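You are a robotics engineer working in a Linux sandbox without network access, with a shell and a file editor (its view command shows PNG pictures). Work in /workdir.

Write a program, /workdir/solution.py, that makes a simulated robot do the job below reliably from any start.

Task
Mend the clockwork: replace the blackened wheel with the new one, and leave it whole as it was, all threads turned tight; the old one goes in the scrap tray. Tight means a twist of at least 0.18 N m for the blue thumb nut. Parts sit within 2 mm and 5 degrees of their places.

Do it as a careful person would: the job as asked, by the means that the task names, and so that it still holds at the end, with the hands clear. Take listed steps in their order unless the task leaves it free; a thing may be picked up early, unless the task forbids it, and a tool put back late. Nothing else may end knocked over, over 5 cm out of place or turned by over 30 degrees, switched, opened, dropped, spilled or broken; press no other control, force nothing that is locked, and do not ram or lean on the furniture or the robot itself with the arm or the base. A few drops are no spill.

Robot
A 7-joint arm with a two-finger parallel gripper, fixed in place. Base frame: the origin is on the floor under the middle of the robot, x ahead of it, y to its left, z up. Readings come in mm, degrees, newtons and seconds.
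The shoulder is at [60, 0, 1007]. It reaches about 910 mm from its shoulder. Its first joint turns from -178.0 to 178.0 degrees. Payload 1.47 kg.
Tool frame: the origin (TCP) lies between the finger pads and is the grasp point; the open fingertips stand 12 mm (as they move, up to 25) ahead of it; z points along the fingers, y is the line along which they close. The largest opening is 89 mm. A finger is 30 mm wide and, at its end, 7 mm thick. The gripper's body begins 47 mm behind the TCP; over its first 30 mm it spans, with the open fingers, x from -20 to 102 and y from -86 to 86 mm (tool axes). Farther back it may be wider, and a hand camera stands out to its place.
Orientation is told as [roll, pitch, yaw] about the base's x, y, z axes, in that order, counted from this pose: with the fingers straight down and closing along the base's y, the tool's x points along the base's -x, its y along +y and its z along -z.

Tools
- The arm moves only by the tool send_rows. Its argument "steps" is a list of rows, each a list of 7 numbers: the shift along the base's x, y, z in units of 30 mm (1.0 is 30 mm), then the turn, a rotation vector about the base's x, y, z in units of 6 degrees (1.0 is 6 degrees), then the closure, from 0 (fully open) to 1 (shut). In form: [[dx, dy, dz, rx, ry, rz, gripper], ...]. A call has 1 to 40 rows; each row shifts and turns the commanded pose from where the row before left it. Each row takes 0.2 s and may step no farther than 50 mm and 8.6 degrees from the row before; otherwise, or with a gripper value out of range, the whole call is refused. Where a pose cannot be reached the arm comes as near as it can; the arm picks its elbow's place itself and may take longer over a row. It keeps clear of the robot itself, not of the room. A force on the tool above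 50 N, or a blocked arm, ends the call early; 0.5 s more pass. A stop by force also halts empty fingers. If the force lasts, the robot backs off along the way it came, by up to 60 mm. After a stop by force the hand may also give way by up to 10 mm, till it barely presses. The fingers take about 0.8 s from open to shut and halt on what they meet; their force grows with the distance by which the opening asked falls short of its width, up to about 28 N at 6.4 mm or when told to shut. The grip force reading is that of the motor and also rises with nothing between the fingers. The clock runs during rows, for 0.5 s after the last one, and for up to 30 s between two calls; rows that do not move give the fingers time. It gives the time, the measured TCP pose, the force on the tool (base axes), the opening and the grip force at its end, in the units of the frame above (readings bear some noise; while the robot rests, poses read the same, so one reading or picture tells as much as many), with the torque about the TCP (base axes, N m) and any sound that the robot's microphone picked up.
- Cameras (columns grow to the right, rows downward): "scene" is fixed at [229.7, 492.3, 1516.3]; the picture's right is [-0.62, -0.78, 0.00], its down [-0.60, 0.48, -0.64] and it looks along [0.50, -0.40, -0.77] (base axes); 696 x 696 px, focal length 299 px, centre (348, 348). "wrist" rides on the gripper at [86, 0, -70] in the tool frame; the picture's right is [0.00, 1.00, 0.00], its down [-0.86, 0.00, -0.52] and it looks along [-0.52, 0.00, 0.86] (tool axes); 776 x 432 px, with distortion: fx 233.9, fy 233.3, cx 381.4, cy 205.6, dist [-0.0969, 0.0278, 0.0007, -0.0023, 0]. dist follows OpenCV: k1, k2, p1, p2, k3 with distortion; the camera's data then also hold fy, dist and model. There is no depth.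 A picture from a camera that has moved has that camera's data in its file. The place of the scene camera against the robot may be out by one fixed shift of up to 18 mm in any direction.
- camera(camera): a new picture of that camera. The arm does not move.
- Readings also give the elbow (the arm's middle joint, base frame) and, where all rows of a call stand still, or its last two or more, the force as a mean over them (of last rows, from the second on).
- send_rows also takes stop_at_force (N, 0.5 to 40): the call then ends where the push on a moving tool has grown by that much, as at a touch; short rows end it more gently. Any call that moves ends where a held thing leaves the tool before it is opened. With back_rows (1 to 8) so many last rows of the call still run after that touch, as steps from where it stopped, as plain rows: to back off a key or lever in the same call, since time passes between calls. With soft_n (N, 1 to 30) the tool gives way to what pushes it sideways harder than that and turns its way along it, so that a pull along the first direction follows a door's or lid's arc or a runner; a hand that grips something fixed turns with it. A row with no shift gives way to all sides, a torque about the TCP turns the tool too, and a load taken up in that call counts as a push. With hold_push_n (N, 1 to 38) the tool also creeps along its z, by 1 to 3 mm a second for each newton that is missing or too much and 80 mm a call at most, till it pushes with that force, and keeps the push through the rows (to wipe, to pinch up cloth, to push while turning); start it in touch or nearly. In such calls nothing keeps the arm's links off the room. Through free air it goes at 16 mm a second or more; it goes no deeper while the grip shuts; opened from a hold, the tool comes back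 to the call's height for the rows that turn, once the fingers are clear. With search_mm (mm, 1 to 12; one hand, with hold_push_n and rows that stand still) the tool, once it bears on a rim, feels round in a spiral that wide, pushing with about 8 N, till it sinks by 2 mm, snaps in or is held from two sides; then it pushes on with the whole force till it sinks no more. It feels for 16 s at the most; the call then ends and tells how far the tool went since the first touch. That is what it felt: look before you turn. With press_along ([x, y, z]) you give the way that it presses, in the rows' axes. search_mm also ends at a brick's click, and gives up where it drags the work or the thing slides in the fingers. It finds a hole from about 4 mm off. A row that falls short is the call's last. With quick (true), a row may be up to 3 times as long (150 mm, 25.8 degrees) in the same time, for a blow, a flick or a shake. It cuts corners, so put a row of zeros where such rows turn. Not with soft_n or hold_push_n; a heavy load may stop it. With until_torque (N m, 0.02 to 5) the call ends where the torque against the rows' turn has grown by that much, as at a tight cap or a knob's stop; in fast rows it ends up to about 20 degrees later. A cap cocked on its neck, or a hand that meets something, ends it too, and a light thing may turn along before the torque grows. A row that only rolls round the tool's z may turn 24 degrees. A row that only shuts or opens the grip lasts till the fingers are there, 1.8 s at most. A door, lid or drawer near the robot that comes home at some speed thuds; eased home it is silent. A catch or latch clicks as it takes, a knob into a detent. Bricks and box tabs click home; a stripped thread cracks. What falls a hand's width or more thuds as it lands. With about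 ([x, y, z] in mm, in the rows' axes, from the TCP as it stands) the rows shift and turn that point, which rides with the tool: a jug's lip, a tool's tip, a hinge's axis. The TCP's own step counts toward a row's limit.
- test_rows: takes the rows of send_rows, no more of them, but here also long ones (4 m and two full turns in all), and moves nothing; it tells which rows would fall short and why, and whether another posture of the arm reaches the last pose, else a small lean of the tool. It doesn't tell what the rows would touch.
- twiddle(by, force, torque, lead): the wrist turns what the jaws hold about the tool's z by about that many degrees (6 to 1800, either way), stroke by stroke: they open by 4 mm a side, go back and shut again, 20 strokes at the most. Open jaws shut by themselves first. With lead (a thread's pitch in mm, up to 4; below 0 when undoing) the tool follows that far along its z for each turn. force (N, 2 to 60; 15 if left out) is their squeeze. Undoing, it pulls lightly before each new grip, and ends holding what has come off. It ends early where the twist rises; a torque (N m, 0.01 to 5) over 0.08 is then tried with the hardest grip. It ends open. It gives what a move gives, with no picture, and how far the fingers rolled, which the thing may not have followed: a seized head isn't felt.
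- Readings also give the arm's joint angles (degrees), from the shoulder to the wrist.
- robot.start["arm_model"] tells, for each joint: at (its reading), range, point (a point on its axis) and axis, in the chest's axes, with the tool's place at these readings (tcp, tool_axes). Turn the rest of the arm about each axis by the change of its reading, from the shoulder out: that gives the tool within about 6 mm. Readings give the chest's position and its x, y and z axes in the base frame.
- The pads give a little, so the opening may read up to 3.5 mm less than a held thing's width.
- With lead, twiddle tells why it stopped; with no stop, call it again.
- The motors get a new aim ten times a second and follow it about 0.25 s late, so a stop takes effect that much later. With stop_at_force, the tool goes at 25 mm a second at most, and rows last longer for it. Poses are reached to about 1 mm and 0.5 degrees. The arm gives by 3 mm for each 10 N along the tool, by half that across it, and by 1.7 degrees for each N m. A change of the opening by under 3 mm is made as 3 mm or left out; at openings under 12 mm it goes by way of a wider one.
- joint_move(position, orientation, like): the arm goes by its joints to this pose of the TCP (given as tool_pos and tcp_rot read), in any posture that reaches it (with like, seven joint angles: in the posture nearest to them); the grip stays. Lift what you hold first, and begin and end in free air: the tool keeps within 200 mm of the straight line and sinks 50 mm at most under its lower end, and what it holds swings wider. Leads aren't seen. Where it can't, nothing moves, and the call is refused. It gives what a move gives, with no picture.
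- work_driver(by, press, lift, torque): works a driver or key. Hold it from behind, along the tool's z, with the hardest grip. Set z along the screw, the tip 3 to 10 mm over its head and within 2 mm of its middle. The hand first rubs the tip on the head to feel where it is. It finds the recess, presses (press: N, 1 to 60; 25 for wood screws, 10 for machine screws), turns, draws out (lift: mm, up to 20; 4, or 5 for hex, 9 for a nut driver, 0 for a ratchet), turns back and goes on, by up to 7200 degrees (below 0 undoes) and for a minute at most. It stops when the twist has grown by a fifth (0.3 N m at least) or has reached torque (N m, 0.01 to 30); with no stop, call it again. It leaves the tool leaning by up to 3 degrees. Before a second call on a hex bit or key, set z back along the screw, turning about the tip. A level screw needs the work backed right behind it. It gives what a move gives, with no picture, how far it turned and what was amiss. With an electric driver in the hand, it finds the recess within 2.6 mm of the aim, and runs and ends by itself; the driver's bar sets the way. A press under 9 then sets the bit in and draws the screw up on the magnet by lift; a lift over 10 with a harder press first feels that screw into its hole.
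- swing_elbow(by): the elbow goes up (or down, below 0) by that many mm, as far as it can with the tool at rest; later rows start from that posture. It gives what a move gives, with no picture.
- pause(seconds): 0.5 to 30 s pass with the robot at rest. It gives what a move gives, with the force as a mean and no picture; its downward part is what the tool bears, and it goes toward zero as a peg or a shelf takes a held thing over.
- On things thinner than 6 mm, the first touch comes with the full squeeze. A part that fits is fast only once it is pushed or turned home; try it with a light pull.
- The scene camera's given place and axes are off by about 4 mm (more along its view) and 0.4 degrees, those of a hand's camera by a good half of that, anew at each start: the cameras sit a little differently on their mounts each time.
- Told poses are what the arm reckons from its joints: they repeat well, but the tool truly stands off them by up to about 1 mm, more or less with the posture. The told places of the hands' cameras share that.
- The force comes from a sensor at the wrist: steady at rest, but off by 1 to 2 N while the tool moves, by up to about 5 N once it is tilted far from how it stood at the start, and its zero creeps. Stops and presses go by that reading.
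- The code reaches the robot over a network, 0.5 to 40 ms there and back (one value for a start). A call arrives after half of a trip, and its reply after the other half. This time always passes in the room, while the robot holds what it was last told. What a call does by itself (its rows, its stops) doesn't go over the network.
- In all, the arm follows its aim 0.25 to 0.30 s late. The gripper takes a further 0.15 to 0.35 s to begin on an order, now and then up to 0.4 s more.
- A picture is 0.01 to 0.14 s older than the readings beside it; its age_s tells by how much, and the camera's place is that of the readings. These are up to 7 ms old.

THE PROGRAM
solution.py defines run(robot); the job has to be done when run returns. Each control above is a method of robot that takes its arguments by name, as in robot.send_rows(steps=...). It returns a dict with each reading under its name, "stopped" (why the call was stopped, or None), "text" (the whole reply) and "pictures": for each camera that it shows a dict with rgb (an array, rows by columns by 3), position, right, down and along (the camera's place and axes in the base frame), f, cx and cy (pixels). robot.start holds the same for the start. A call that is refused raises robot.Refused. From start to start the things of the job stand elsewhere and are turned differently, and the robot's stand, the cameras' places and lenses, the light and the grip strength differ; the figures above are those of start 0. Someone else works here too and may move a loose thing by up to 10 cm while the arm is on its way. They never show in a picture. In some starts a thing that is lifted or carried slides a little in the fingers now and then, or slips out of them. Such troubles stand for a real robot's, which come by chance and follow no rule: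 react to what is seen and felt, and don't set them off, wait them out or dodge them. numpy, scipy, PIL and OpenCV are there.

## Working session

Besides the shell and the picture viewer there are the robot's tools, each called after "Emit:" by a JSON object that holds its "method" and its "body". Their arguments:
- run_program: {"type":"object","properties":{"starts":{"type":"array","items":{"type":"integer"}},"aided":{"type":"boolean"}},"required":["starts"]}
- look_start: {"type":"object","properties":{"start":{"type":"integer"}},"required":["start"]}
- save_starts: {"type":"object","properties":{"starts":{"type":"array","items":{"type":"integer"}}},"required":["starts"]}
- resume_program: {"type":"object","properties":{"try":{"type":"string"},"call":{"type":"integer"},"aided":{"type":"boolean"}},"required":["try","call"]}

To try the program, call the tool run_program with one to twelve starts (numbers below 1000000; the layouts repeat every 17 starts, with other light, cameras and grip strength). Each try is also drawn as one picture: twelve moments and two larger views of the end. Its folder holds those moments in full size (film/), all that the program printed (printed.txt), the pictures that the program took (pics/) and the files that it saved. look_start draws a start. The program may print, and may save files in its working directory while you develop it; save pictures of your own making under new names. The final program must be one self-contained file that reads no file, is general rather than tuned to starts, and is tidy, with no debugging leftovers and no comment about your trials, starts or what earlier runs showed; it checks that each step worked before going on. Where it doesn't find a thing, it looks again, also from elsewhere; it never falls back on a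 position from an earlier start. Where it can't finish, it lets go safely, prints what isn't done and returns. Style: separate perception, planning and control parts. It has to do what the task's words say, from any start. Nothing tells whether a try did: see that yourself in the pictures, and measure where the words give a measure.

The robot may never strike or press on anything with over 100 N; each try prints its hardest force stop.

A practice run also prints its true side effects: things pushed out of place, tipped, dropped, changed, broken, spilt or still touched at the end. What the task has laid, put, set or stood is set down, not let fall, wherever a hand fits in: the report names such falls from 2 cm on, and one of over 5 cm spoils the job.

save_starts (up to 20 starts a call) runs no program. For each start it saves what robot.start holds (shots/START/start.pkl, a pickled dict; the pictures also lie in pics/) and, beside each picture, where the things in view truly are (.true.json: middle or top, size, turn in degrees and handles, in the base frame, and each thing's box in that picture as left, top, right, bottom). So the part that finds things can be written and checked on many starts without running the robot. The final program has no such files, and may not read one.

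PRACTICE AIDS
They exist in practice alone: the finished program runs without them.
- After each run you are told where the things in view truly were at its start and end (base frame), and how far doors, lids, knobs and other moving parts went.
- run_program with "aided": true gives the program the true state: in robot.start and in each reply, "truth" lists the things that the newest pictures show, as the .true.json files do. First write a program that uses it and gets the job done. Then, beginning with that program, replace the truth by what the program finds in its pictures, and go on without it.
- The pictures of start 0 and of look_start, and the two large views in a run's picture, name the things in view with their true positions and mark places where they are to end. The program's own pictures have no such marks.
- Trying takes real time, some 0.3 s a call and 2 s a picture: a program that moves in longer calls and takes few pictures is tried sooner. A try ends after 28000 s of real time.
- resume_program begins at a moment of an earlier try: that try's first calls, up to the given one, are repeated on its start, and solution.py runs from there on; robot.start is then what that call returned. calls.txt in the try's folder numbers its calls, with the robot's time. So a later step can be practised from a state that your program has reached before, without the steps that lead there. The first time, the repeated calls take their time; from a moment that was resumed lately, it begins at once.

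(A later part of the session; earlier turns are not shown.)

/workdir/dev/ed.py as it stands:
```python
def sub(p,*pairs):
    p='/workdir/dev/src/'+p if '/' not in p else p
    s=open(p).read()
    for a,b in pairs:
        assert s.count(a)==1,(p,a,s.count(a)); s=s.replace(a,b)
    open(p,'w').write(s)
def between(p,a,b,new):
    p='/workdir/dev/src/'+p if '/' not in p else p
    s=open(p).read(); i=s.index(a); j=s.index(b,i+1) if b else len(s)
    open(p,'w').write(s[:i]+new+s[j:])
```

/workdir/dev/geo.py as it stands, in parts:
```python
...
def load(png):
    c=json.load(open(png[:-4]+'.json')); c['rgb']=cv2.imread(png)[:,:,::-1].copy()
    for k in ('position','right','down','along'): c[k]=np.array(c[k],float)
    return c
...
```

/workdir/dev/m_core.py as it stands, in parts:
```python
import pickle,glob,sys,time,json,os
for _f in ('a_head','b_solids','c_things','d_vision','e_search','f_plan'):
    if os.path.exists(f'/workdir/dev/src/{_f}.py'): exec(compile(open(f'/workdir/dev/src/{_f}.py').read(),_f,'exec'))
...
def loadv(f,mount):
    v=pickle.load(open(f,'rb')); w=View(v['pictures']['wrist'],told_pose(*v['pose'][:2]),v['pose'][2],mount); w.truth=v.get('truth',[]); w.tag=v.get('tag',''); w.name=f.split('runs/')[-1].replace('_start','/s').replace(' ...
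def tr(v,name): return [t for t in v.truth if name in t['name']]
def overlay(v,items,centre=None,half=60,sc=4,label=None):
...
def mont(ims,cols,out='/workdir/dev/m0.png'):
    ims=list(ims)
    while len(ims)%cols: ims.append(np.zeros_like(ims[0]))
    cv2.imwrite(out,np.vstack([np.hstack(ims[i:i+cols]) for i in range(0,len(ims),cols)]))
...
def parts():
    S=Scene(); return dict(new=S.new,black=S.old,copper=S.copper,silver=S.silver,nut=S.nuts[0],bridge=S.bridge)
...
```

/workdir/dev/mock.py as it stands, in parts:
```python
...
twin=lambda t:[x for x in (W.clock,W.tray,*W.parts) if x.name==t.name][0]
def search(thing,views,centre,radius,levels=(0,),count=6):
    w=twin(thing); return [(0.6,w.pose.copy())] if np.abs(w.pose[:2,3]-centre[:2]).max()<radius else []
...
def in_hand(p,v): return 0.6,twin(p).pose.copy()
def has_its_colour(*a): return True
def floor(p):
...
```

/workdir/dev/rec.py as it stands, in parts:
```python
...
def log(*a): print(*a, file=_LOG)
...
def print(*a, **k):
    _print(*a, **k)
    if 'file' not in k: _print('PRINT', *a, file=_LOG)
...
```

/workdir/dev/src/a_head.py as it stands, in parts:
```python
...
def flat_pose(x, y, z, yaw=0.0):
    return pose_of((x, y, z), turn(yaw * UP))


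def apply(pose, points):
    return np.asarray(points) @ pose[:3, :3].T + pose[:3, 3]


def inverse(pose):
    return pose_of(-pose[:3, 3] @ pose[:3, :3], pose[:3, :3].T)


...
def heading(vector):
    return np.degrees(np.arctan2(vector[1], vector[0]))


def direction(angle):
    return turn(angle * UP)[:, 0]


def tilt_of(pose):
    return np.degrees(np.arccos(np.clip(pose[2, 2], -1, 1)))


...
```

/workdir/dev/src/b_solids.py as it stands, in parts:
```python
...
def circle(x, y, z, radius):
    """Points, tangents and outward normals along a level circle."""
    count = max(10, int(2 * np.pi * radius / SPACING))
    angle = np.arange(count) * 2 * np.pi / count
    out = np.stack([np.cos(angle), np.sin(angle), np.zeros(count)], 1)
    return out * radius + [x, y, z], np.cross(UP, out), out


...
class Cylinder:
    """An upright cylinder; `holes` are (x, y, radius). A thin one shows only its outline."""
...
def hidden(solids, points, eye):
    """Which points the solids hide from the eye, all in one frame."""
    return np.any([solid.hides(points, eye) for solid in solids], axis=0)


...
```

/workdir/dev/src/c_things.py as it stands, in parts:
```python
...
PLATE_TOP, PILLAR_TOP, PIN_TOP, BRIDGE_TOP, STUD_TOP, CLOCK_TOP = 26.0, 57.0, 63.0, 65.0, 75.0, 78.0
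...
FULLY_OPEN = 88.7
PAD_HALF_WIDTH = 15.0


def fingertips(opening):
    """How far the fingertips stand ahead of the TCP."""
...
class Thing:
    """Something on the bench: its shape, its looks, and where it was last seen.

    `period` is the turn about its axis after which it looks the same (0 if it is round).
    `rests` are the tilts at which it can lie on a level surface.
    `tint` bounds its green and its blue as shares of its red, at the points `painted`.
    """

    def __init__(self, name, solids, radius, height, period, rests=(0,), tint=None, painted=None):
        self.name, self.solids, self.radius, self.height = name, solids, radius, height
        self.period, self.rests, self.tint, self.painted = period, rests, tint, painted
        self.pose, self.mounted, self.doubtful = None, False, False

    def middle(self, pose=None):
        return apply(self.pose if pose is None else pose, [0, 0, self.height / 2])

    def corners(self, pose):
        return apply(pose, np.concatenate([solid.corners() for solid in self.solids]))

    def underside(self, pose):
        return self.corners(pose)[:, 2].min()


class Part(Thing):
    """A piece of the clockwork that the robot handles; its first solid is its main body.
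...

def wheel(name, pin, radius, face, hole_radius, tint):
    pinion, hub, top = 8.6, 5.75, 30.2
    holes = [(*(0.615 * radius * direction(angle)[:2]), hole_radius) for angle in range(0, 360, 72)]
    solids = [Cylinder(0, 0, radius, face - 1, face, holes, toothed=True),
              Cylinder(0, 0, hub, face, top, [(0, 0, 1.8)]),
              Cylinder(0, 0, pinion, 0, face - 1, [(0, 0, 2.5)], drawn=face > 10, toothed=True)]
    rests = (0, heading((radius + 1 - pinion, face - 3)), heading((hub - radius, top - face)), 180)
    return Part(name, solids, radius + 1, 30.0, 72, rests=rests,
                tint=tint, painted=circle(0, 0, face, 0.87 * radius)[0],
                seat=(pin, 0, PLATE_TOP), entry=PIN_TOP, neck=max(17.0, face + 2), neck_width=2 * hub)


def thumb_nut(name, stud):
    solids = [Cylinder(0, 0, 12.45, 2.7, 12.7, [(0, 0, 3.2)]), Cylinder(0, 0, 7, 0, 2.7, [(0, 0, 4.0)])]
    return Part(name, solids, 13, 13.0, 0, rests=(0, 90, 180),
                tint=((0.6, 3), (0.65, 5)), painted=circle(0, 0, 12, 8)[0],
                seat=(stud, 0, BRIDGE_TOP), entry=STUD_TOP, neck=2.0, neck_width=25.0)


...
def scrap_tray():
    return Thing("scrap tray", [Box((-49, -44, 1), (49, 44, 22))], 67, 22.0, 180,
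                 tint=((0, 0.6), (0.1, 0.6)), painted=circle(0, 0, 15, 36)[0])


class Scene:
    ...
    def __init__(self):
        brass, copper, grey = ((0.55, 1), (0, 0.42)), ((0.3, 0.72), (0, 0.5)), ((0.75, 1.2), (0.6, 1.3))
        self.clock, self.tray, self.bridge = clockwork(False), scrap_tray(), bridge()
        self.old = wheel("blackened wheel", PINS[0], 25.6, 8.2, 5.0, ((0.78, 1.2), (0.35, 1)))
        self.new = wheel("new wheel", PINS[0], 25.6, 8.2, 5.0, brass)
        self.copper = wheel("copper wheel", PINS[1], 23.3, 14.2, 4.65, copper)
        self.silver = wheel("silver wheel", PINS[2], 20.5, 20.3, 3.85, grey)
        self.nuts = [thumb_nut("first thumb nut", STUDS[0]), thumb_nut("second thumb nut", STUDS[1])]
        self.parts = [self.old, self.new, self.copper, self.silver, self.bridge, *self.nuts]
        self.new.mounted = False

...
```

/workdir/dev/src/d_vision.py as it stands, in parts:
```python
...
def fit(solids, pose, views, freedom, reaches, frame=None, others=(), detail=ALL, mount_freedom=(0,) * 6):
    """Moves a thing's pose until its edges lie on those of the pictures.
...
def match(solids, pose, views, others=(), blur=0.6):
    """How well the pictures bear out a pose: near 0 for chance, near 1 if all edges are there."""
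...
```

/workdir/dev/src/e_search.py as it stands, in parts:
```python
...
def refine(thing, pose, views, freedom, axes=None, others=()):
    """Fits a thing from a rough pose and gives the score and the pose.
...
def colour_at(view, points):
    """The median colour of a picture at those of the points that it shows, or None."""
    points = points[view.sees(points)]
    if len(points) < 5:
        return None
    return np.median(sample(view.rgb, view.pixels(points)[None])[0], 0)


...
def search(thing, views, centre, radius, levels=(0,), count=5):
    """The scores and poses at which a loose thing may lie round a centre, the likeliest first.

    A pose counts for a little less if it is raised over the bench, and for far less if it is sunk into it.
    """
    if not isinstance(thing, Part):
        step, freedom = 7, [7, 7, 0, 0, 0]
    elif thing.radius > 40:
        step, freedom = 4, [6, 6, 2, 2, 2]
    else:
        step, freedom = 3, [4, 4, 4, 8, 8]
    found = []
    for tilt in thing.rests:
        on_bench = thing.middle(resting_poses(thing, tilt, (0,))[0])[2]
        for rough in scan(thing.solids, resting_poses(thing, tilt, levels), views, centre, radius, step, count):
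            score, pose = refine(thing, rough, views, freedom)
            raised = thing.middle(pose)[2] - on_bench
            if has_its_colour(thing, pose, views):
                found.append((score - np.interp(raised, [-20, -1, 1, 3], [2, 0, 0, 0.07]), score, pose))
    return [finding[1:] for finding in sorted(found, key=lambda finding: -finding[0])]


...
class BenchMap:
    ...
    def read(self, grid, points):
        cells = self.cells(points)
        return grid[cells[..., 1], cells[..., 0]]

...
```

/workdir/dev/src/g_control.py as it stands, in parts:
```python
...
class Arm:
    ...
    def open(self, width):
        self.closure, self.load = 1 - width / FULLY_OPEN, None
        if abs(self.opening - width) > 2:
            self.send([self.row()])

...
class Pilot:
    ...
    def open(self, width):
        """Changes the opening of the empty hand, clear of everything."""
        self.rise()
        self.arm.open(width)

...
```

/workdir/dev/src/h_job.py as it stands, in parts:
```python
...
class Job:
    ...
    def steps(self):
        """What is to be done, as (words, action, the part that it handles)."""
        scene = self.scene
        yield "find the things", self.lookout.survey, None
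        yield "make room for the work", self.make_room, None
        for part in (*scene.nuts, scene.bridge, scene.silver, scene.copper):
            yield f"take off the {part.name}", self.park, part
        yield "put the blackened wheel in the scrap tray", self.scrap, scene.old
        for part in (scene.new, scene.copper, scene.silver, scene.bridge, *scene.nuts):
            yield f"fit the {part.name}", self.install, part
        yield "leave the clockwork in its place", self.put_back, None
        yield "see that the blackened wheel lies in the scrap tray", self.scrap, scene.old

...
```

```bash
cd /workdir && cat > dev/t21.py <<'E'
# list look_near searches in runs
import re,glob,sys
for f in sorted(glob.glob('/workdir/runs/01[56]_start*/log.txt')):
    last=None;tag=None
    for l in open(f):
        m=re.match(r'#\d+ SNAP (\d+) (\S+)',l)
        if m: last,tag=int(m[1]),m[2]
        m=re.match(r"\s+search \['([^']+)'\] (.*)",l)
        if m and 'wheel' in m[1] and last>6:
            r=re.findall(r"\(([\d.-]+), \[([^\]]+)\] y(\S+) t([\d.]+)\)",m[2])
            print(f.split('/')[-2],last,tag.split('<')[-1],m[1][:6],[(a,' '.join(b.split()),d) for a,b,c,d in r[:2]])
E
python dev/t21.py | cut -c1-150
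```

```text
015_start0 8 look_near new wh [('0.71', '540.7 353.2 779.3', '0.6'), ('0.20', '658.9 224.4 783.2', '23.6')]
015_start0 35 look_near new wh [('0.67', '581.3 315.4 779.2', '0.9'), ('0.26', '576.6 323. 781.3', '19.1')]
015_start0 38 look_near new wh [('0.70', '581. 315.5 779.2', '0.6'), ('0.30', '575.7 319.1 779.6', '12.2')]
015_start106 8 look_near new wh [('0.71', '480.9 261. 779.6', '0.4'), ('0.29', '487.2 266.1 780.6', '15.7')]
015_start106 41 look_near silver [('0.47', '600.8 96.4 805.4', '1.3'), ('0.23', '505.4 113.2 787.8', '59.8')]
015_start109 8 look_near new wh [('0.73', '524.5 158.3 779.8', '0.6'), ('0.32', '499.9 239. 809.4', '26.3')]
015_start109 38 look_near silver [('0.71', '588.8 364.4 780.', '0.2'), ('0.23', '595.5 352. 787.7', '56.5')]
015_start111 8 look_near new wh [('0.73', '516.9 50.5 781.2', '12.5'), ('0.30', '512.1 45.3 782.5', '17.0')]
015_start111 42 look_near copper [('0.62', '602.7 207.8 780.4', '0.6'), ('0.23', '605.8 152.3 794.9', '34.5')]
015_start111 45 look_near copper [('0.69', '602.5 207.7 780.1', '1.3')]
015_start118 8 look_near new wh [('0.64', '594.2 393.4 779.6', '0.3'), ('0.25', '600.7 398.4 780.', '15.8')]
015_start118 44 look_near silver [('0.48', '695.9 136.1 805.9', '1.0'), ('0.22', '722.5 188.1 789.7', '8.4')]
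015_start3 8 look_near new wh [('0.71', '523.1 252.5 780.', '0.3'), ('0.31', '519.9 258.3 780.5', '12.0')]
015_start3 29 look_near blacke [('0.58', '454.5 93.5 778.1', '5.0'), ('0.26', '391. 210.2 821.2', '11.7')]
015_start3 32 look_near blacke [('0.71', '454.5 93.8 779.8', '0.3'), ('0.29', '399.5 197.6 808.5', '7.7')]
016_start102 8 look_near new wh [('0.70', '541.7 354.7 780.1', '1.0'), ('0.35', '542.3 355.6 780.9', '11.3')]
016_start102 45 look_near silver [('0.27', '521.7 160.1 808.6', '179.0'), ('0.25', '668.9 160.3 816.8', '144.7')]
016_start102 48 look_near silver [('0.49', '558.7 120.7 785.4', '54.3')]
016_start102 51 look_near silver [('0.41', '559.3 120.1 784.', '53.0'), ('0.24', '516.3 160.1 806.8', '145.9')]
016_start102 56 look_near silver [('0.62', '512.3 267.6 811.2', '177.5'), ('0.30', '509.2 264.6 779.1', '4.5')]
016_start102 61 look_near copper [('0.59', '475.9 178.6 786.9', '41.7'), ('0.53', '479. 196.6 806.7', '138.9')]
016_start102 66 look_near copper [('0.56', '485.5 212.3 779.8', '0.1'), ('0.23', '520. 263.1 784.8', '35.4')]
016_start102 71 look_near copper [('0.60', '473.6 178.7 785.5', '40.2'), ('0.55', '478.9 195.9 806.9', '139.4')]
016_start102 76 look_near new wh [('0.34', '556.9 346.7 816.5', '168.8'), ('0.23', '509.9 273.3 782.8', '16.0')]
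016_start102 79 find new wh [('0.56', '373.9 412.6 783.', '4.7'), ('0.55', '374. 412.8 782.4', '5.4')]
016_start102 82 look_near new wh [('0.23', '511.5 271.8 783.1', '21.0'), ('0.21', '562.8 344.3 783.6', '13.0')]
016_start102 85 look_near new wh [('0.72', '374.7 411.5 783.3', '0.7'), ('0.46', '372.2 408.6 780.', '13.3')]
016_start102 88 look_near new wh [('0.33', '430.3 296.3 840.6', '167.8'), ('0.22', '474.8 179.2 782.7', '19.6')]
016_start102 91 look_near new wh [('0.71', '374.5 409.1 788.', '0.6'), ('0.71', '374.5 409.1 788.', '0.6')]
016_start102 94 look_near new wh [('0.21', '649.7 223.9 782.5', '17.9'), ('0.20', '514.9 270.3 779.2', '5.2')]
016_start102 97 find new wh [('0.55', '374.5 412.5 784.', '4.5'), ('0.55', '374.6 412.5 784.1', '4.5')]
016_start102 100 look_near new wh [('0.16', '964.5 -172.9 810.5', '178.1'), ('0.19', '948. -148. 807.9', '132.1')]
016_start102 103 look_near new wh [('0.24', '494. 208.9 838.2', '175.1'), ('0.22', '480.2 201.1 806.9', '20.3')]
016_start102 106 look_near new wh [('0.73', '375.1 412.1 784.7', '0.9'), ('0.73', '375.1 412.2 784.6', '0.9')]
016_start102 109 find new wh [('0.42', '865.4 -298. 807.7', '136.6'), ('0.15', '351.3 -126.1 810.3', '174.7')]
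016_start102 112 look_near new wh [('0.35', '983.9 -273.4 812.4', '128.5'), ('0.20', '976.7 -213. 819.9', '179.5')]
016_start102 115 look_near new wh [('0.16', '1048.6 -275.5 783.1', '20.3'), ('0.16', '920.5 -160.7 818.7', '176.5')]
016_start102 118 look_near new wh []
016_start102 121 find new wh [('0.62', '557.1 347.8 806.1', '137.5'), ('0.61', '557.1 346.8 805.9', '140.0')]
016_start102 124 look_near new wh [('0.30', '561.2 345.2 809.7', '177.3'), ('0.26', '640.6 232.2 808.8', '171.8')]
016_start102 127 look_near new wh [('0.73', '374.7 411.4 783.8', '0.3'), ('0.44', '375.4 412.1 785.', '11.4')]
016_start110 8 look_near new wh [('0.68', '529. 212.4 779.5', '0.5'), ('0.35', '529.7 213.6 780.3', '11.4')]
016_start110 45 look_near silver [('0.18', '595.7 267.9 787.5', '56.6')]
016_start110 48 find silver [('0.28', '704.8 129.2 808.9', '149.1'), ('0.24', '710.1 115.3 788.2', '56.0')]
016_start110 51 look_near silver [('0.27', '698.1 127.7 817.9', '177.8'), ('0.27', '692.7 135.2 818.6', '152.2')]
016_start110 54 look_near silver [('0.19', '586.2 287.6 806.7', '140.5')]
016_start110 57 find silver [('0.52', '537.3 337.6 785.1', '52.6'), ('0.52', '537.3 337.5 785.1', '52.6')]
016_start110 60 look_near silver [('0.22', '535.7 232.3 808.', '149.5'), ('0.20', '586.3 287.5 806.5', '141.5')]
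016_start110 63 look_near silver [('0.33', '956.3 -237. 808.6', '147.3'), ('0.38', '949.6 -212.7 797.6', '52.0')]
016_start110 66 look_near silver [('0.16', '1074.7 -171.6 808.1', '147.3'), ('0.14', '1001.7 -223.9 811.2', '171.7')]
016_start110 69 look_near silver [('0.41', '592.9 134.7 812.2', '52.0'), ('0.27', '688.2 134. 817.8', '145.4')]
016_start110 72 look_near silver [('0.18', '715.7 134.3 786.6', '57.2'), ('0.15', '714.6 119.2 786.3', '54.7')]
016_start110 75 find silver [('0.19', '867. -58.9 788.4', '56.4'), ('0.19', '898.2 -37.8 786.3', '52.1')]
016_start110 78 look_near silver [('0.19', '853.2 38.8 808.1', '142.4'), ('0.18', '843.7 55.8 808.6', '141.5')]
016_start110 81 look_near silver [('0.17', '679.9 84.2 809.8', '178.6'), ('0.14', '650.1 63.7 789.5', '61.4')]
016_start110 84 look_near silver [('0.18', '228. -188.5 810.4', '175.3'), ('0.24', '230.6 -184. 810.', '138.5')]
016_start110 87 find silver [('0.20', '-71.9 333.1 780.3', '1.4'), ('0.33', '34.2 860.5 784.8', '60.9')]
016_start110 90 look_near silver [('0.20', '-126.3 220.6 809.', '146.9'), ('0.19', '-109.8 203.9 809.2', '177.1')]
016_start110 93 look_near silver [('0.49', '148.6 951.7 816.9', '147.5'), ('0.26', '58.5 936. 786.9', '54.8')]
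016_start110 96 look_near silver [('0.22', '216.8 893.4 806.7', '146.6')]
016_start114 8 look_near new wh [('0.68', '602.5 302.1 780.8', '0.8'), ('0.49', '601.8 301.9 781.4', '7.4')]
016_start114 50 look_near silver [('0.51', '550.4 176.2 786.5', '53.7'), ('0.20', '538.9 165. 781.8', '5.9')]
016_start114 54 look_near silver [('0.51', '550.2 176.1 786.3', '54.2'), ('0.22', '541.2 167.4 810.1', '175.3')]
016_start114 58 look_near silver [('0.48', '550.4 176.5 787.4', '53.5'), ('0.21', '541.2 166.2 778.9', '7.5')]
016_start114 62 look_near silver [('0.47', '550.9 174.8 784.6', '50.4'), ('0.47', '550.7 175.3 784.2', '50.3')]
016_start114 66 look_near silver [('0.49', '550.3 176. 786.4', '53.7'), ('0.20', '542. 167.5 809.5', '174.2')]
016_start114 70 look_near silver [('0.49', '550.4 176.2 786.8', '54.0'), ('0.23', '542.1 167.6 809.7', '174.0')]
016_start114 74 look_near silver [('0.50', '550.3 176.5 787.', '53.9'), ('0.23', '541.9 167.8 809.7', '174.9')]
016_start114 78 look_near silver [('0.50', '550.5 176.4 787.2', '53.2'), ('0.20', '543.3 168.8 812.2', '179.4')]
016_start116 8 look_near new wh [('0.66', '591.6 350.5 779.6', '0.0'), ('0.25', '585.6 356. 809.2', '174.5')]
016_start116 50 look_near silver [('0.44', '566.2 224.3 785.8', '53.5'), ('0.17', '616.8 172.7 788.', '55.7')]
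016_start116 55 look_near silver [('0.50', '534.8 174.6 809.7', '144.7'), ('0.23', '530.3 195.1 809.9', '149.9')]
016_start116 60 look_near copper [('0.53', '372.7 423.1 785.3', '37.0'), ('0.49', '354.7 423.1 807.4', '137.1')]
016_start116 65 look_near copper [('0.70', '310.3 418.8 782.4', '31.8'), ('0.40', '294.2 423.7 807.6', '143.9')]
016_start116 70 look_near copper [('0.39', '448. 410.1 784.2', '28.9'), ('0.40', '318.8 420. 787.5', '38.7')]
016_start116 75 look_near new wh [('0.60', '595.5 338.5 805.', '132.9'), ('0.37', '595.6 337. 811.3', '167.1')]
016_start116 80 look_near new wh [('0.63', '576.6 366.9 779.6', '0.5'), ('0.38', '576.4 367.6 780.7', '13.6')]
016_start116 99 look_near copper [('0.50', '599. 429.8 780.8', '6.9'), ('0.37', '594.5 434.7 814.2', '170.6')]
016_start116 108 look_near copper [('0.46', '594.5 425.4 779.9', '5.8'), ('0.26', '464.6 424. 783.6', '32.7')]
016_start116 119 look_near copper [('0.46', '596.3 426.7 781.8', '5.8'), ('0.42', '593. 428.8 813.9', '175.7')]
016_start116 130 look_near copper [('0.48', '596.1 425. 781.3', '6.4'), ('0.41', '592.5 425.8 813.1', '172.7')]
016_start116 140 look_near copper [('0.45', '594.2 429.5 781.5', '5.5'), ('0.39', '590.5 430.4 813.', '170.8')]
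016_start116 143 look_near copper [('0.46', '594.1 429.3 780.6', '5.8'), ('0.42', '591.8 430.4 813.8', '174.0')]
016_start116 149 look_near copper [('0.45', '596.1 428.5 781.5', '5.8'), ('0.39', '593.9 429. 813.9', '173.8')]
016_start116 159 look_near silver [('0.19', '608. 185.5 807.9', '149.5'), ('0.17', '559.4 264.1 808.8', '146.9')]
016_start116 162 find silver [('0.43', '918.6 -122.9 787.', '57.6'), ('0.37', '897.9 -113.2 786.7', '54.3')]
016_start116 165 look_near silver [('0.28', '1035.5 -131.6 817.1', '146.8'), ('0.19', '829.9 -28.5 787.4', '55.9')]
016_start116 168 look_near silver [('0.23', '936.1 -159.4 788.7', '51.5'), ('0.19', '927.3 -150. 788.', '54.0')]
016_start116 171 look_near silver [('0.22', '747.8 95.4 785.1', '45.5'), ('0.29', '726.6 102.3 815.2', '147.7')]
016_start116 174 find silver [('0.27', '914.3 -152.8 808.5', '148.3'), ('0.27', '755. 104.1 787.2', '53.1')]
016_start116 177 look_near silver [('0.28', '1048.3 -245.5 814.1', '142.2'), ('0.19', '806. -33.9 808.4', '151.3')]
016_start116 180 look_near silver [('0.17', '1097.5 -275.2 785.5', '45.9'), ('0.16', '1115.9 -246.7 808.1', '147.9')]
016_start116 183 look_near silver [('0.23', '747.9 94.5 787.8', '51.7'), ('0.22', '744.7 90.7 786.2', '50.5')]
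016_start116 186 find silver [('0.20', '886.7 -41.3 808.8', '149.8'), ('0.20', '937.9 -44.2 779.3', '5.8')]
016_start116 189 look_near silver [('0.15', '766.3 71.5 809.4', '143.0'), ('0.11', '875.5 -77.7 788.3', '55.2')]
016_start116 192 look_near silver [('0.36', '668. 90.7 784.7', '5.4'), ('0.12', '801.9 -35.8 788.4', '58.9')]
016_start116 195 look_near silver [('0.19', '749.6 92.1 786.8', '52.6'), ('0.25', '725.8 105.9 819.5', '149.5')]
016_start116 198 look_near silver [('0.23', '742.6 113.8 815.8', '149.0'), ('0.15', '750.7 92.7 787.', '55.2')]
016_start116 201 find silver [('0.19', '-72.7 333.1 780.2', '3.1')]
016_start116 204 look_near silver [('0.21', '-147.7 224.1 786.1', '54.8'), ('0.17', '-131.7 228.3 787.3', '53.0')]
```

```bash
cd /workdir && cat > dev/t22.py <<'E'
exec(open('/workdir/dev/m_core.py').read())
def lv(r,s,i):
    f=f'/workdir/runs/{r}_start{s}/v{i:03d}.pkl'; v=pickle.load(open(f,'rb')); return loadv(f,v['mount'].copy())
dims=dict(copper=(23.3,14.2,4.65),silver=(20.5,20.3,3.85),new=(25.6,8.2,5.0))
def mk(k,pin=6.6,foot=0,hole=1.8,thick=1):
    radius,face,hr=dims[k]
    holes = [(*(0.615 * radius * direction(angle)[:2]), hr) for angle in range(0, 360, 72)]
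    t=parts()[k]
    t.solids=[Cylinder(0, 0, radius, face - thick, face, holes, toothed=True), Cylinder(0, 0, 5.75, face, 30.2, [(0, 0, 1.8)]), Cylinder(0, 0, pin, foot, face - thick, [(0, 0, hole)], toothed=True)]
    return t
cases=[('016',116,99,'copper',(597,428)),('016',116,119,'copper',(595,428)),('016',102,56,'silver',(512,267)),('016',102,76,'new',(556,346)),('016',116,75,'new',(595,338)),('016',116,55,'silver',(534,174))]
ims=[]
for r,s,n,k,c in cases:
    V=[lv(r,s,i) for i in range(n-2,n+1)]
    t=mk(k,6.6,0,1.8,2); t.tint=None; t.rests=t.rests[2:]
    sc,p=search(t,V,np.array([*c,790.]),30,(0,9))[0]
    print(r,s,n,k,round(sc,2),p[:3,3].round(1),round(tilt_of(p)),t.underside(p)-780)
    for nm,vals in dict(pin=(5.5,6,6.5,7,7.5),foot=(-1,0,1,2),hole=(1.5,1.8,2.2,2.5),thick=(1,1.5,2,2.5,3)).items():
        out=[]
        for x in vals:
            u=mk(k,**{'thick':2,nm:x}); q=fit(u.solids,p,V,[3,3,3,3,3,3],(3,2,2)); out.append('%s:%.3f'%(x,match(u.solids,q,V)))
        print('   ',nm,*out)
    for v in V[:2]: ims.append(cv2.resize(overlay(v,[(t.solids,p)],t.middle(p),half=45,sc=5),(400,400),interpolation=cv2.INTER_AREA))
mont(ims,4)
E
python dev/t22.py
```

```text
016 116 99 copper 0.53 [595.  430.4 812. ] 178 1.6283268874003625
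    pin 5.5:0.530 6:0.546 6.5:0.541 7:0.526 7.5:0.506
    foot -1:0.529 0:0.537 1:0.537 2:0.521
    hole 1.5:0.530 1.8:0.537 2.2:0.540 2.5:0.530
    thick 1:0.525 1.5:0.527 2:0.537 2.5:0.543 3:0.548
016 116 119 copper 0.53 [594.6 428.5 812.5] 178 2.1463226172553505
    pin 5.5:0.530 6:0.543 6.5:0.538 7:0.513 7.5:0.495
    foot -1:0.521 0:0.533 1:0.539 2:0.534
    hole 1.5:0.529 1.8:0.533 2.2:0.541 2.5:0.542
    thick 1:0.521 1.5:0.529 2:0.533 2.5:0.541 3:0.548
016 102 56 silver 0.63 [511.8 266.5 811.2] 179 0.8824752828767259
    pin 5.5:0.594 6:0.611 6.5:0.626 7:0.614 7.5:0.605
    foot -1:0.609 0:0.626 1:0.644 2:0.635
    hole 1.5:0.622 1.8:0.626 2.2:0.633 2.5:0.635
    thick 1:0.611 1.5:0.618 2:0.626 2.5:0.632 3:0.637
016 102 76 new 0.61 [559.2 347.5 802.4] 134 -2.573382845688002
    pin 5.5:0.603 6:0.609 6.5:0.612 7:0.615 7.5:0.613
    foot -1:0.608 0:0.613 1:0.623 2:0.615
    hole 1.5:0.610 1.8:0.613 2.2:0.623 2.5:0.626
    thick 1:0.595 1.5:0.600 2:0.613 2.5:0.633 3:0.636
016 116 75 new 0.59 [595.9 338.1 804.7] 132 0.21121810686463505
    pin 5.5:0.568 6:0.579 6.5:0.594 7:0.596 7.5:0.601
    foot -1:0.577 0:0.595 1:0.595 2:0.572
    hole 1.5:0.590 1.8:0.595 2.2:0.598 2.5:0.599
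    thick 1:0.576 1.5:0.594 2:0.595 2.5:0.597 3:0.602
016 116 55 silver 0.51 [534.8 176.  808.3] 147 -0.09140401860702241
    pin 5.5:0.453 6:0.474 6.5:0.507 7:0.523 7.5:0.544
    foot -1:0.489 0:0.511 1:0.532 2:0.527
    hole 1.5:0.513 1.8:0.511 2.2:0.517 2.5:0.516
    thick 1:0.463 1.5:0.486 2:0.511 2.5:0.533 3:0.547
```

View /workdir/dev/m0.png

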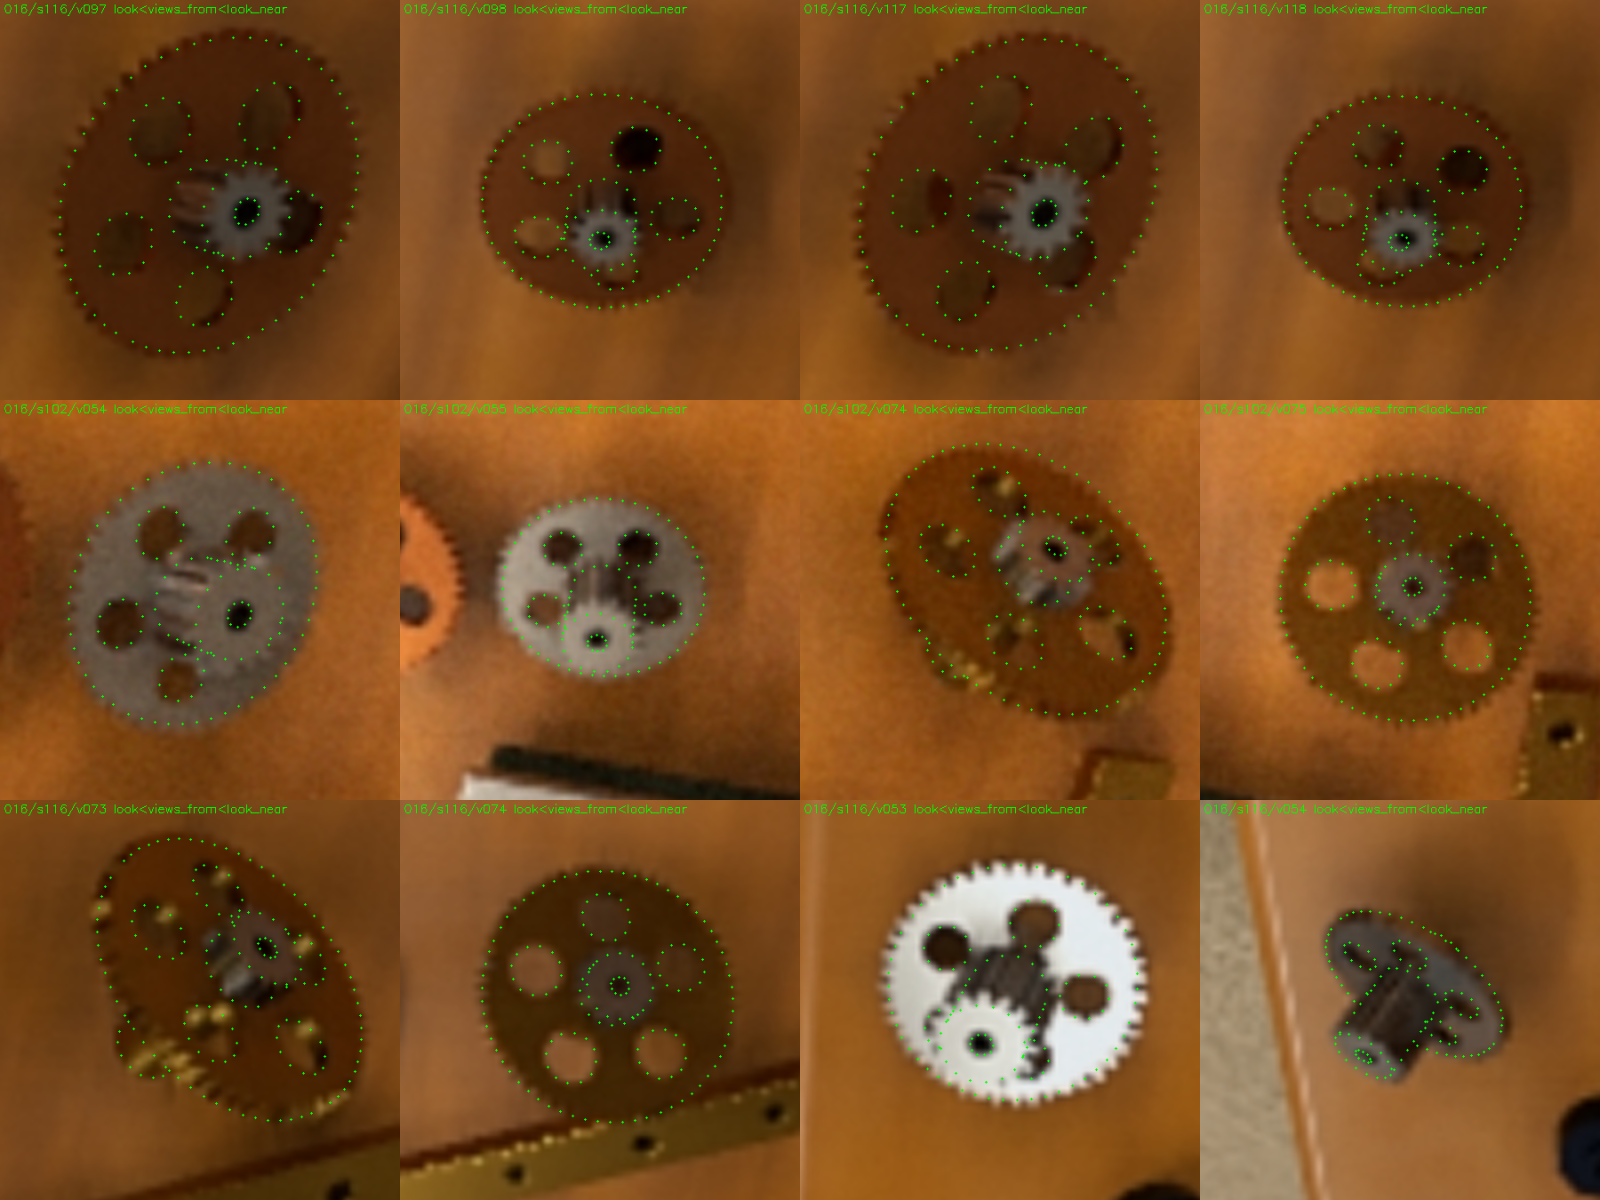

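```bash
cd /workdir && cat > dev/t23.py <<'E'
exec(open('/workdir/dev/m_core.py').read())
import re
def lv(r,s,i):
    f=f'/workdir/runs/{r}_start{s}/v{i:03d}.pkl'; v=pickle.load(open(f,'rb')); return loadv(f,v['mount'].copy())
dims=dict(copper=(23.3,14.2,4.65,6.2),silver=(20.5,20.3,3.85,7.7),new=(25.6,8.2,5.0,7.2),black=(25.6,8.2,5.0,7.2))
def mk(k,thick,drawn=True):
    radius,face,hr,pin=dims[k]
    holes = [(*(0.615 * radius * direction(angle)[:2]), hr) for angle in range(0, 360, 72)]
    t=parts()[k]
    if thick: t.solids=[Cylinder(0, 0, radius, face - thick, face, holes, toothed=True), Cylinder(0, 0, 5.75, face, 30.2, [(0, 0, 1.8)]), Cylinder(0, 0, pin, 0.5, face - thick, [(0, 0, 2.1)], toothed=True,drawn=drawn)]
    return t
res={}
for f in sorted(glob.glob('/workdir/runs/01[56]_start*/log.txt')):
    r,s=re.search(r'(\d+)_start(\d+)',f).groups(); last=None
    for l in open(f):
        m=re.match(r'#\d+ SNAP (\d+) (\S+)',l)
        if m: last=int(m[1])
        m=re.match(r"\s+confirm \['(\w+) wheel'\] \(([\d.]+), \[([^\]]+)\] y(\S+) t([\d.]+)\)\s+ERR \[([^\]]+)\] tilt (\S+)",l)
        if m and float(m[5])<0.1 and float(m[2])>0.3:
            k=m[1].replace('blackened','black'); p=flat_pose(*map(float,m[3].split()),float(m[4])); err=np.array(m[6].split(),float); v=lv(r,s,last)
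            for key in ((0,),(1,),(2,),(3,),(3,False)):
                t=mk(k,*key); sc,q=refine(t,p,[v],[3,3,0,0,0])
                e=err+q[:3,3]-p[:3,3]
                res.setdefault((k,key),[]).append([sc,*(e@v.tool[:3,:3])[:2]])
for key,x in sorted(res.items()): print(key,len(x),np.mean(x,0).round(2),np.std(x,0).round(2),np.min(x,0)[0].round(2))
E
python dev/t23.py
```

```text
('black', (0,)) 15 [ 0.67  0.76 -0.43] [0.04 1.   0.75] 0.57
('black', (1,)) 15 [ 0.67  0.76 -0.43] [0.04 1.   0.75] 0.57
('black', (2,)) 15 [ 0.68  0.62 -0.45] [0.03 0.85 0.74] 0.63
('black', (3,)) 15 [ 0.69  0.63 -0.45] [0.02 0.85 0.74] 0.64
('black', (3, False)) 15 [ 0.69  0.63 -0.45] [0.02 0.85 0.74] 0.64
('copper', (0,)) 16 [ 0.5   0.5  -0.48] [0.05 0.96 0.82] 0.43
('copper', (1,)) 16 [ 0.5   0.5  -0.48] [0.05 0.96 0.82] 0.43
('copper', (2,)) 16 [ 0.5   0.5  -0.49] [0.04 0.91 0.84] 0.44
('copper', (3,)) 16 [ 0.5   0.48 -0.49] [0.03 0.88 0.83] 0.47
('copper', (3, False)) 16 [ 0.5   0.48 -0.49] [0.03 0.88 0.83] 0.47
('new', (0,)) 5 [ 0.56  0.39 -0.47] [0.05 0.71 0.72] 0.49
('new', (1,)) 5 [ 0.56  0.39 -0.47] [0.05 0.71 0.72] 0.49
('new', (2,)) 5 [ 0.55  0.43 -0.48] [0.05 0.72 0.72] 0.49
('new', (3,)) 5 [ 0.56  0.46 -0.51] [0.05 0.72 0.73] 0.51
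('new', (3, False)) 5 [ 0.56  0.46 -0.51] [0.05 0.72 0.73] 0.51
('silver', (0,)) 20 [ 0.52  0.38 -0.25] [0.05 0.83 0.81] 0.4
('silver', (1,)) 20 [ 0.52  0.41 -0.25] [0.05 0.82 0.81] 0.38
('silver', (2,)) 20 [ 0.51  0.44 -0.29] [0.05 0.78 0.81] 0.39
('silver', (3,)) 20 [ 0.5   0.53 -0.3 ] [0.04 0.79 0.82] 0.4
('silver', (3, False)) 20 [ 0.5   0.48 -0.3 ] [0.05 0.79 0.82] 0.39
```

```bash
cd /workdir && cp -r dev/src dev/src_016 && cat > /tmp/e1.py <<'E'
exec(open('/workdir/dev/ed.py').read())
sub('c_things',
('''    `tint` bounds its green and its blue as shares of its red, at the points `painted`.
''','''    `paints` are (points, tint); a tint bounds the green and the blue as shares of the red.
'''),
('rests=(0,), tint=None, painted=None):','rests=(0,), paints=()):'),
('self.period, self.rests, self.tint, self.painted = period, rests, tint, painted','self.period, self.rests, self.paints = period, rests, paints'),
('''PAD_HALF_WIDTH = 15.0
''','''PAD_HALF_WIDTH = 15.0
BRASS, COPPER, STEEL = ((0.55, 1), (0, 0.42)), ((0.3, 0.72), (0, 0.5)), ((0.72, 1.2), (0.55, 1.3))
BLACKENED, BLUE, RED = ((0.78, 1.2), (0.35, 1)), ((0.6, 3), (0.65, 5)), ((0, 0.6), (0.1, 0.6))
'''),
('''                tint=((0.6, 3), (0.65, 5)), painted=circle(0, 0, 12, 8)[0],
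''','''                paints=[(rings(9, 2.7, 12.7), BLUE)],
'''),
('''67, 22.0, 180,
                 tint=((0, 0.6), (0.1, 0.6)), painted=circle(0, 0, 15, 36)[0])''','''67, 22.0, 180, paints=[(rings(34, 22), RED)])'''),
('''        brass, copper, grey = ((0.55, 1), (0, 0.42)), ((0.3, 0.72), (0, 0.5)), ((0.75, 1.2), (0.6, 1.3))
''',''),
('5.0, ((0.78, 1.2), (0.35, 1)))','5.0, 7.2, BLACKENED)'),
('5.0, brass)','5.0, 7.2, BRASS)'),('4.65, copper)','4.65, 6.2, COPPER)'),('3.85, grey)','3.85, 7.7, STEEL)'))
between('c_things','def wheel(','def thumb_nut','''def rings(radius, *heights):
    return np.concatenate([circle(0, 0, z, radius)[0] for z in heights])


def wheel(name, pin, radius, face, hole_radius, pinion, tint):
    """A toothed disc with five holes, a hub of the same metal above it and a steel pinion below."""
    hub, top, back = 5.75, 30.2, face - 3
    holes = [(*(0.615 * radius * direction(angle)[:2]), hole_radius) for angle in range(0, 360, 72)]
    solids = [Cylinder(0, 0, radius, back, face, holes, toothed=True),
              Cylinder(0, 0, hub, face, top, [(0, 0, 1.8)]),
              Cylinder(0, 0, pinion, 0, back, [(0, 0, 2.1)], toothed=True)]
    rests = (0, heading((radius - pinion, back)), heading((hub - radius, top - face)), 180)
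    paints = [(rings(0.87 * radius, back, face), tint), (rings(4, top), tint), (rings(4, 0), STEEL)]
    return Part(name, solids, radius + 1, 30.0, 72, rests=rests, paints=paints,
                seat=(pin, 0, PLATE_TOP), entry=PIN_TOP, neck=max(17.0, face + 2), neck_width=2 * hub)


''')
between('e_search','def has_its_colour','def search','''def off_colour(thing, pose, views):
    """How many of a thing's painted patches show their tint in none of the views; glare is not judged."""
    count = 0
    for points, tint in thing.paints:
        shown = [points[~hidden(thing.solids, points, apply(inverse(pose), view.eye))] for view in views]
        colours = [colour_at(view, apply(pose, patch)) for view, patch in zip(views, shown)]
        shares = [colour[1:] / max(colour[0], 1) for colour in colours if colour is not None and colour.max() < 235]
        low, high = np.transpose(tint)
        count += bool(shares) and not any(np.all((low <= share) & (share <= high)) for share in shares)
    return count


''')
E
cat dev/ed.py; python /tmp/e1.py && grep -n "has_its_colour\|tint\b" dev/src/*.py dev/mock.py | head -20
```

```text
def sub(p,*pairs):
    p='/workdir/dev/src/'+p if '/' not in p else p
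    s=open(p).read()
    for a,b in pairs:
        assert s.count(a)==1,(p,a,s.count(a)); s=s.replace(a,b)
    open(p,'w').write(s)
def between(p,a,b,new):
    p='/workdir/dev/src/'+p if '/' not in p else p
    s=open(p).read(); i=s.index(a); j=s.index(b,i+1) if b else len(s)
    open(p,'w').write(s[:i]+new+s[j:])Traceback (most recent call last):
  File "/tmp/e1.py", line 2, in <module>
    sub('c_things',
    ~~~^^^^^^^^^^^^
    ('''    `tint` bounds its green and its blue as shares of its red, at the points `painted`.
    ^^^^^^^^^^^^^^^^^^^^^^^^^^^^^^^^^^^^^^^^^^^^^^^^^^^^^^^^^^^^^^^^^^^^^^^^^^^^^^^^^^^^^^^^^^^
    ...<16 lines>...
    ('5.0, ((0.78, 1.2), (0.35, 1)))','5.0, 7.2, BLACKENED)'),
    ^^^^^^^^^^^^^^^^^^^^^^^^^^^^^^^^^^^^^^^^^^^^^^^^^^^^^^^^^^
    ('5.0, brass)','5.0, 7.2, BRASS)'),('4.65, copper)','4.65, 6.2, COPPER)'),('3.85, grey)','3.85, 7.7, STEEL)'))
    ^^^^^^^^^^^^^^^^^^^^^^^^^^^^^^^^^^^^^^^^^^^^^^^^^^^^^^^^^^^^^^^^^^^^^^^^^^^^^^^^^^^^^^^^^^^^^^^^^^^^^^^^^^^^^^
  File "<string>", line 3, in sub
FileNotFoundError: [Errno 2] No such file or directory: '/workdir/dev/src/c_things'
```

```bash
cd /workdir && sed -i "s|p='/workdir/dev/src/'+p if '/' not in p else p|p='/workdir/dev/src/'+p.replace('.py','')+'.py' if '/' not in p else p|" dev/ed.py && python /tmp/e1.py && cat > /tmp/e2.py <<'E'
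exec(open('/workdir/dev/ed.py').read())
sub('e_search',('''            if has_its_colour(thing, pose, views):
                found.append((score - np.interp(raised, [-20, -1, 1, 3], [2, 0, 0, 0.07]), score, pose))
''','''            doubt = np.interp(raised, [-20, -1, 1, 3], [2, 0, 0, 0.07]) + 0.1 * off_colour(thing, pose, views)
            found.append((score - doubt, score, pose))
'''))
E
python /tmp/e2.py; cat > dev/t24.py <<'E'
exec(open('/workdir/dev/m_core.py').read())
def lv(r,s,i):
    f=f'/workdir/runs/{r}_start{s}/v{i:03d}.pkl'; v=pickle.load(open(f,'rb')); return loadv(f,v['mount'].copy())
P=parts()
cases=[('016',116,99,'copper',(597,428)),('016',116,108,'copper',(595,428)),('016',116,119,'copper',(595,428)),('016',116,60,'copper',(365,423)),('016',116,65,'copper',(305,420)),('016',116,70,'copper',(318,420)),
('016',102,61,'copper',(476,185)),('016',102,66,'copper',(485,212)),('016',102,71,'copper',(476,185)),('016',102,56,'silver',(512,267)),('016',102,76,'new',(556,346)),('016',116,75,'new',(595,338)),('016',116,55,'silver',(534,174)),
('016',102,45,'silver',(558,120)),('016',102,48,'silver',(558,120)),('016',110,45,'silver',(537,337)),('016',110,60,'silver',(537,337)),('016',114,50,'silver',(550,176)),('016',116,50,'silver',(566,224)),('016',116,159,'silver',(534,174)),
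('015',111,8,'new',(517,50)),('015',111,45,'copper',(602,207)),('015',109,38,'silver',(588,364)),('015',3,32,'black',(454,93))]
ims=[]
for r,s,n,k,c in cases[int(sys.argv[1])::2]:
    V=[lv(r,s,i) for i in range(n-2,n+1)]; t=P[k]; t0=time.time()
    F=search(t,V,np.array([*c,790.])+[7,5,0],130,(0,9))
    T=[x for v in V for x in tr(v,k) if 'centre' in x]
    print(r,s,n,k,'%.0fs'%(time.time()-t0),'truth',(T[0]['centre'],T[0]['tilt']) if T else None)
    print('    ',' | '.join('%.2f c%d %s t%.0f u%.1f'%(sc,off_colour(t,p,V),t.middle(p).round(0),tilt_of(p),t.underside(p)-780) for sc,p in F[:3]))
    p=F[0][1]; v=V[1]
    cv2.imwrite('/tmp/c_%s_%03d.png'%(s,n),cv2.resize(overlay(v,[(t.solids,p)],t.middle(p),half=45,sc=5),(260,260),interpolation=cv2.INTER_AREA))
E
rm -f /tmp/c_*.png; (OMP_NUM_THREADS=1 python dev/t24.py 0 > /tmp/o0 & OMP_NUM_THREADS=1 python dev/t24.py 1 > /tmp/o1; wait); cat /tmp/o0 /tmp/o1; python -c "
exec(open('/workdir/dev/m_core.py').read()); mont([cv2.imread(f) for f in sorted(glob.glob('/tmp/c_*.png'))],6)"
```

```text
016 116 99 copper 15s truth None
     0.55 c0 [596. 431. 796.] t179 u0.5 | 0.50 c1 [596. 430. 799.] t4 u3.2 | 0.20 c0 [662. 474. 796.] t48 u-4.2
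016 116 119 copper 14s truth None
     0.56 c0 [595. 429. 796.] t178 u0.8 | 0.48 c0 [594. 429. 802.] t3 u6.7 | 0.20 c0 [601. 434. 796.] t37 u-1.1
016 116 65 copper 13s truth None
     0.71 c0 [302. 419. 795.] t32 u-1.0 | 0.59 c1 [304. 419. 793.] t145 u-3.1 | 0.44 c1 [439. 413. 797.] t8 u1.5
016 102 61 copper 13s truth None
     0.66 c0 [478. 185. 795.] t138 u-0.5 | 0.62 c0 [478. 188. 798.] t42 u-0.2 | 0.26 c0 [476. 192. 805.] t31 u9.0
016 102 71 copper 14s truth None
     0.66 c0 [476. 185. 795.] t137 u-0.7 | 0.58 c0 [477. 188. 797.] t36 u0.1 | 0.46 c0 [476. 187. 795.] t38 u-2.0
016 102 76 new 15s truth None
     0.64 c1 [567. 339. 792.] t133 u-3.0 | 0.32 c1 [562. 345. 797.] t165 u0.4 | 0.21 c0 [646. 223. 795.] t21 u-3.1
016 116 55 silver 14s truth None
     0.59 c0 [537. 184. 795.] t146 u-0.5 | 0.21 c0 [537. 189. 796.] t151 u0.2 | 0.20 c0 [538. 188. 794.] t172 u-1.4
016 102 48 silver 14s truth ([552.0, 110.0, 795.0], 53)
     0.52 c0 [553. 110. 794.] t53 u-1.3 | 0.63 c2 [474. 231. 815.] t3 u19.1 | 0.19 c0 [528. 149. 796.] t48 u0.7
016 110 60 silver 13s truth ([544.0, 327.0, 795.0], 53)
     0.63 c2 [500. 416. 817.] t5 u20.9 | 0.18 c0 [586. 272. 794.] t48 u-1.4 | 0.35 c2 [543. 326. 794.] t52 u-0.8
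016 116 50 silver 14s truth None
     0.48 c0 [560. 214. 795.] t52 u-0.7 | 0.15 c0 [607. 185. 795.] t52 u-0.3 | 0.20 c1 [570. 274. 797.] t146 u1.5
015 111 8 new 12s truth ([516.0, 47.0, 796.0], 12)
     0.72 c0 [518.  47. 796.] t13 u-0.3 | 0.72 c0 [518.  47. 796.] t13 u-0.3 | 0.61 c0 [518.  48. 797.] t9 u1.2
015 109 38 silver 13s truth ([590.0, 363.0, 795.0], 0)
     0.71 c0 [589. 364. 795.] t0 u0.1 | 0.56 c0 [589. 364. 803.] t179 u7.6 | 0.41 c0 [590. 365. 798.] t156 u1.7
016 116 108 copper 15s truth None
     0.54 c0 [594. 428. 795.] t178 u-0.3 | 0.46 c1 [594. 427. 795.] t6 u-0.7 | 0.19 c0 [656. 535. 795.] t6 u-0.4
016 116 60 copper 15s truth None
     0.63 c0 [366. 423. 795.] t137 u-0.3 | 0.54 c0 [363. 423. 798.] t43 u-0.5 | 0.40 c0 [441. 413. 797.] t29 u0.5
016 116 70 copper 14s truth None
     0.51 c0 [326. 420. 795.] t138 u-0.1 | 0.53 c1 [443. 412. 794.] t5 u-1.3 | 0.32 c0 [328. 419. 796.] t37 u-0.9
016 102 66 copper 14s truth None
     0.57 c0 [485. 212. 795.] t1 u-0.3 | 0.41 c0 [532. 347. 804.] t3 u8.9 | 0.49 c1 [526. 345. 806.] t178 u10.7
016 102 56 silver 14s truth None
     0.62 c0 [512. 267. 795.] t179 u-0.2 | 0.31 c0 [511. 269. 796.] t148 u0.4 | 0.29 c0 [510. 265. 794.] t4 u-1.6
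016 116 75 new 14s truth None
     0.61 c0 [602. 328. 795.] t131 u-0.3 | 0.27 c0 [600. 329. 796.] t21 u-2.2 | 0.26 c0 [597. 333. 807.] t13 u11.2
016 102 45 silver 13s truth ([552.0, 110.0, 795.0], 53)
     0.47 c0 [552. 110. 792.] t51 u-2.9 | 0.17 c0 [683. 168. 794.] t52 u-0.9 | 0.23 c0 [674. 166. 805.] t146 u8.9
016 110 45 silver 13s truth ([544.0, 327.0, 795.0], 53)
     0.65 c2 [501. 415. 817.] t5 u21.8 | 0.16 c0 [586. 274. 794.] t52 u-1.1 | 0.37 c2 [543. 326. 794.] t52 u-1.3
016 114 50 silver 14s truth ([542.0, 168.0, 795.0], 54)
     0.55 c0 [541. 169. 795.] t53 u-0.1 | 0.21 c0 [539. 167. 794.] t5 u-1.4 | 0.17 c0 [543. 171. 795.] t178 u-0.6
016 116 159 silver 15s truth None
     0.44 c2 [565. 231. 794.] t52 u-1.0 | 0.32 c1 [566. 229. 795.] t61 u-1.4 | 0.17 c0 [597. 186. 795.] t150 u-0.9
015 111 45 copper 14s truth ([602.0, 208.0, 795.0], 0)
     0.69 c0 [603. 208. 795.] t1 u0.2 | 0.34 c0 [604. 209. 793.] t33 u-2.6 | 0.62 c1 [603. 208. 791.] t179 u-4.5
015 3 32 black 13s truth ([455.0, 95.0, 795.0], 0)
     0.71 c0 [454.  94. 795.] t0 u-0.3 | 0.39 c0 [458.  97. 795.] t12 u-1.0 | 0.24 c0 [450.  95. 795.] t17 u-1.5
```

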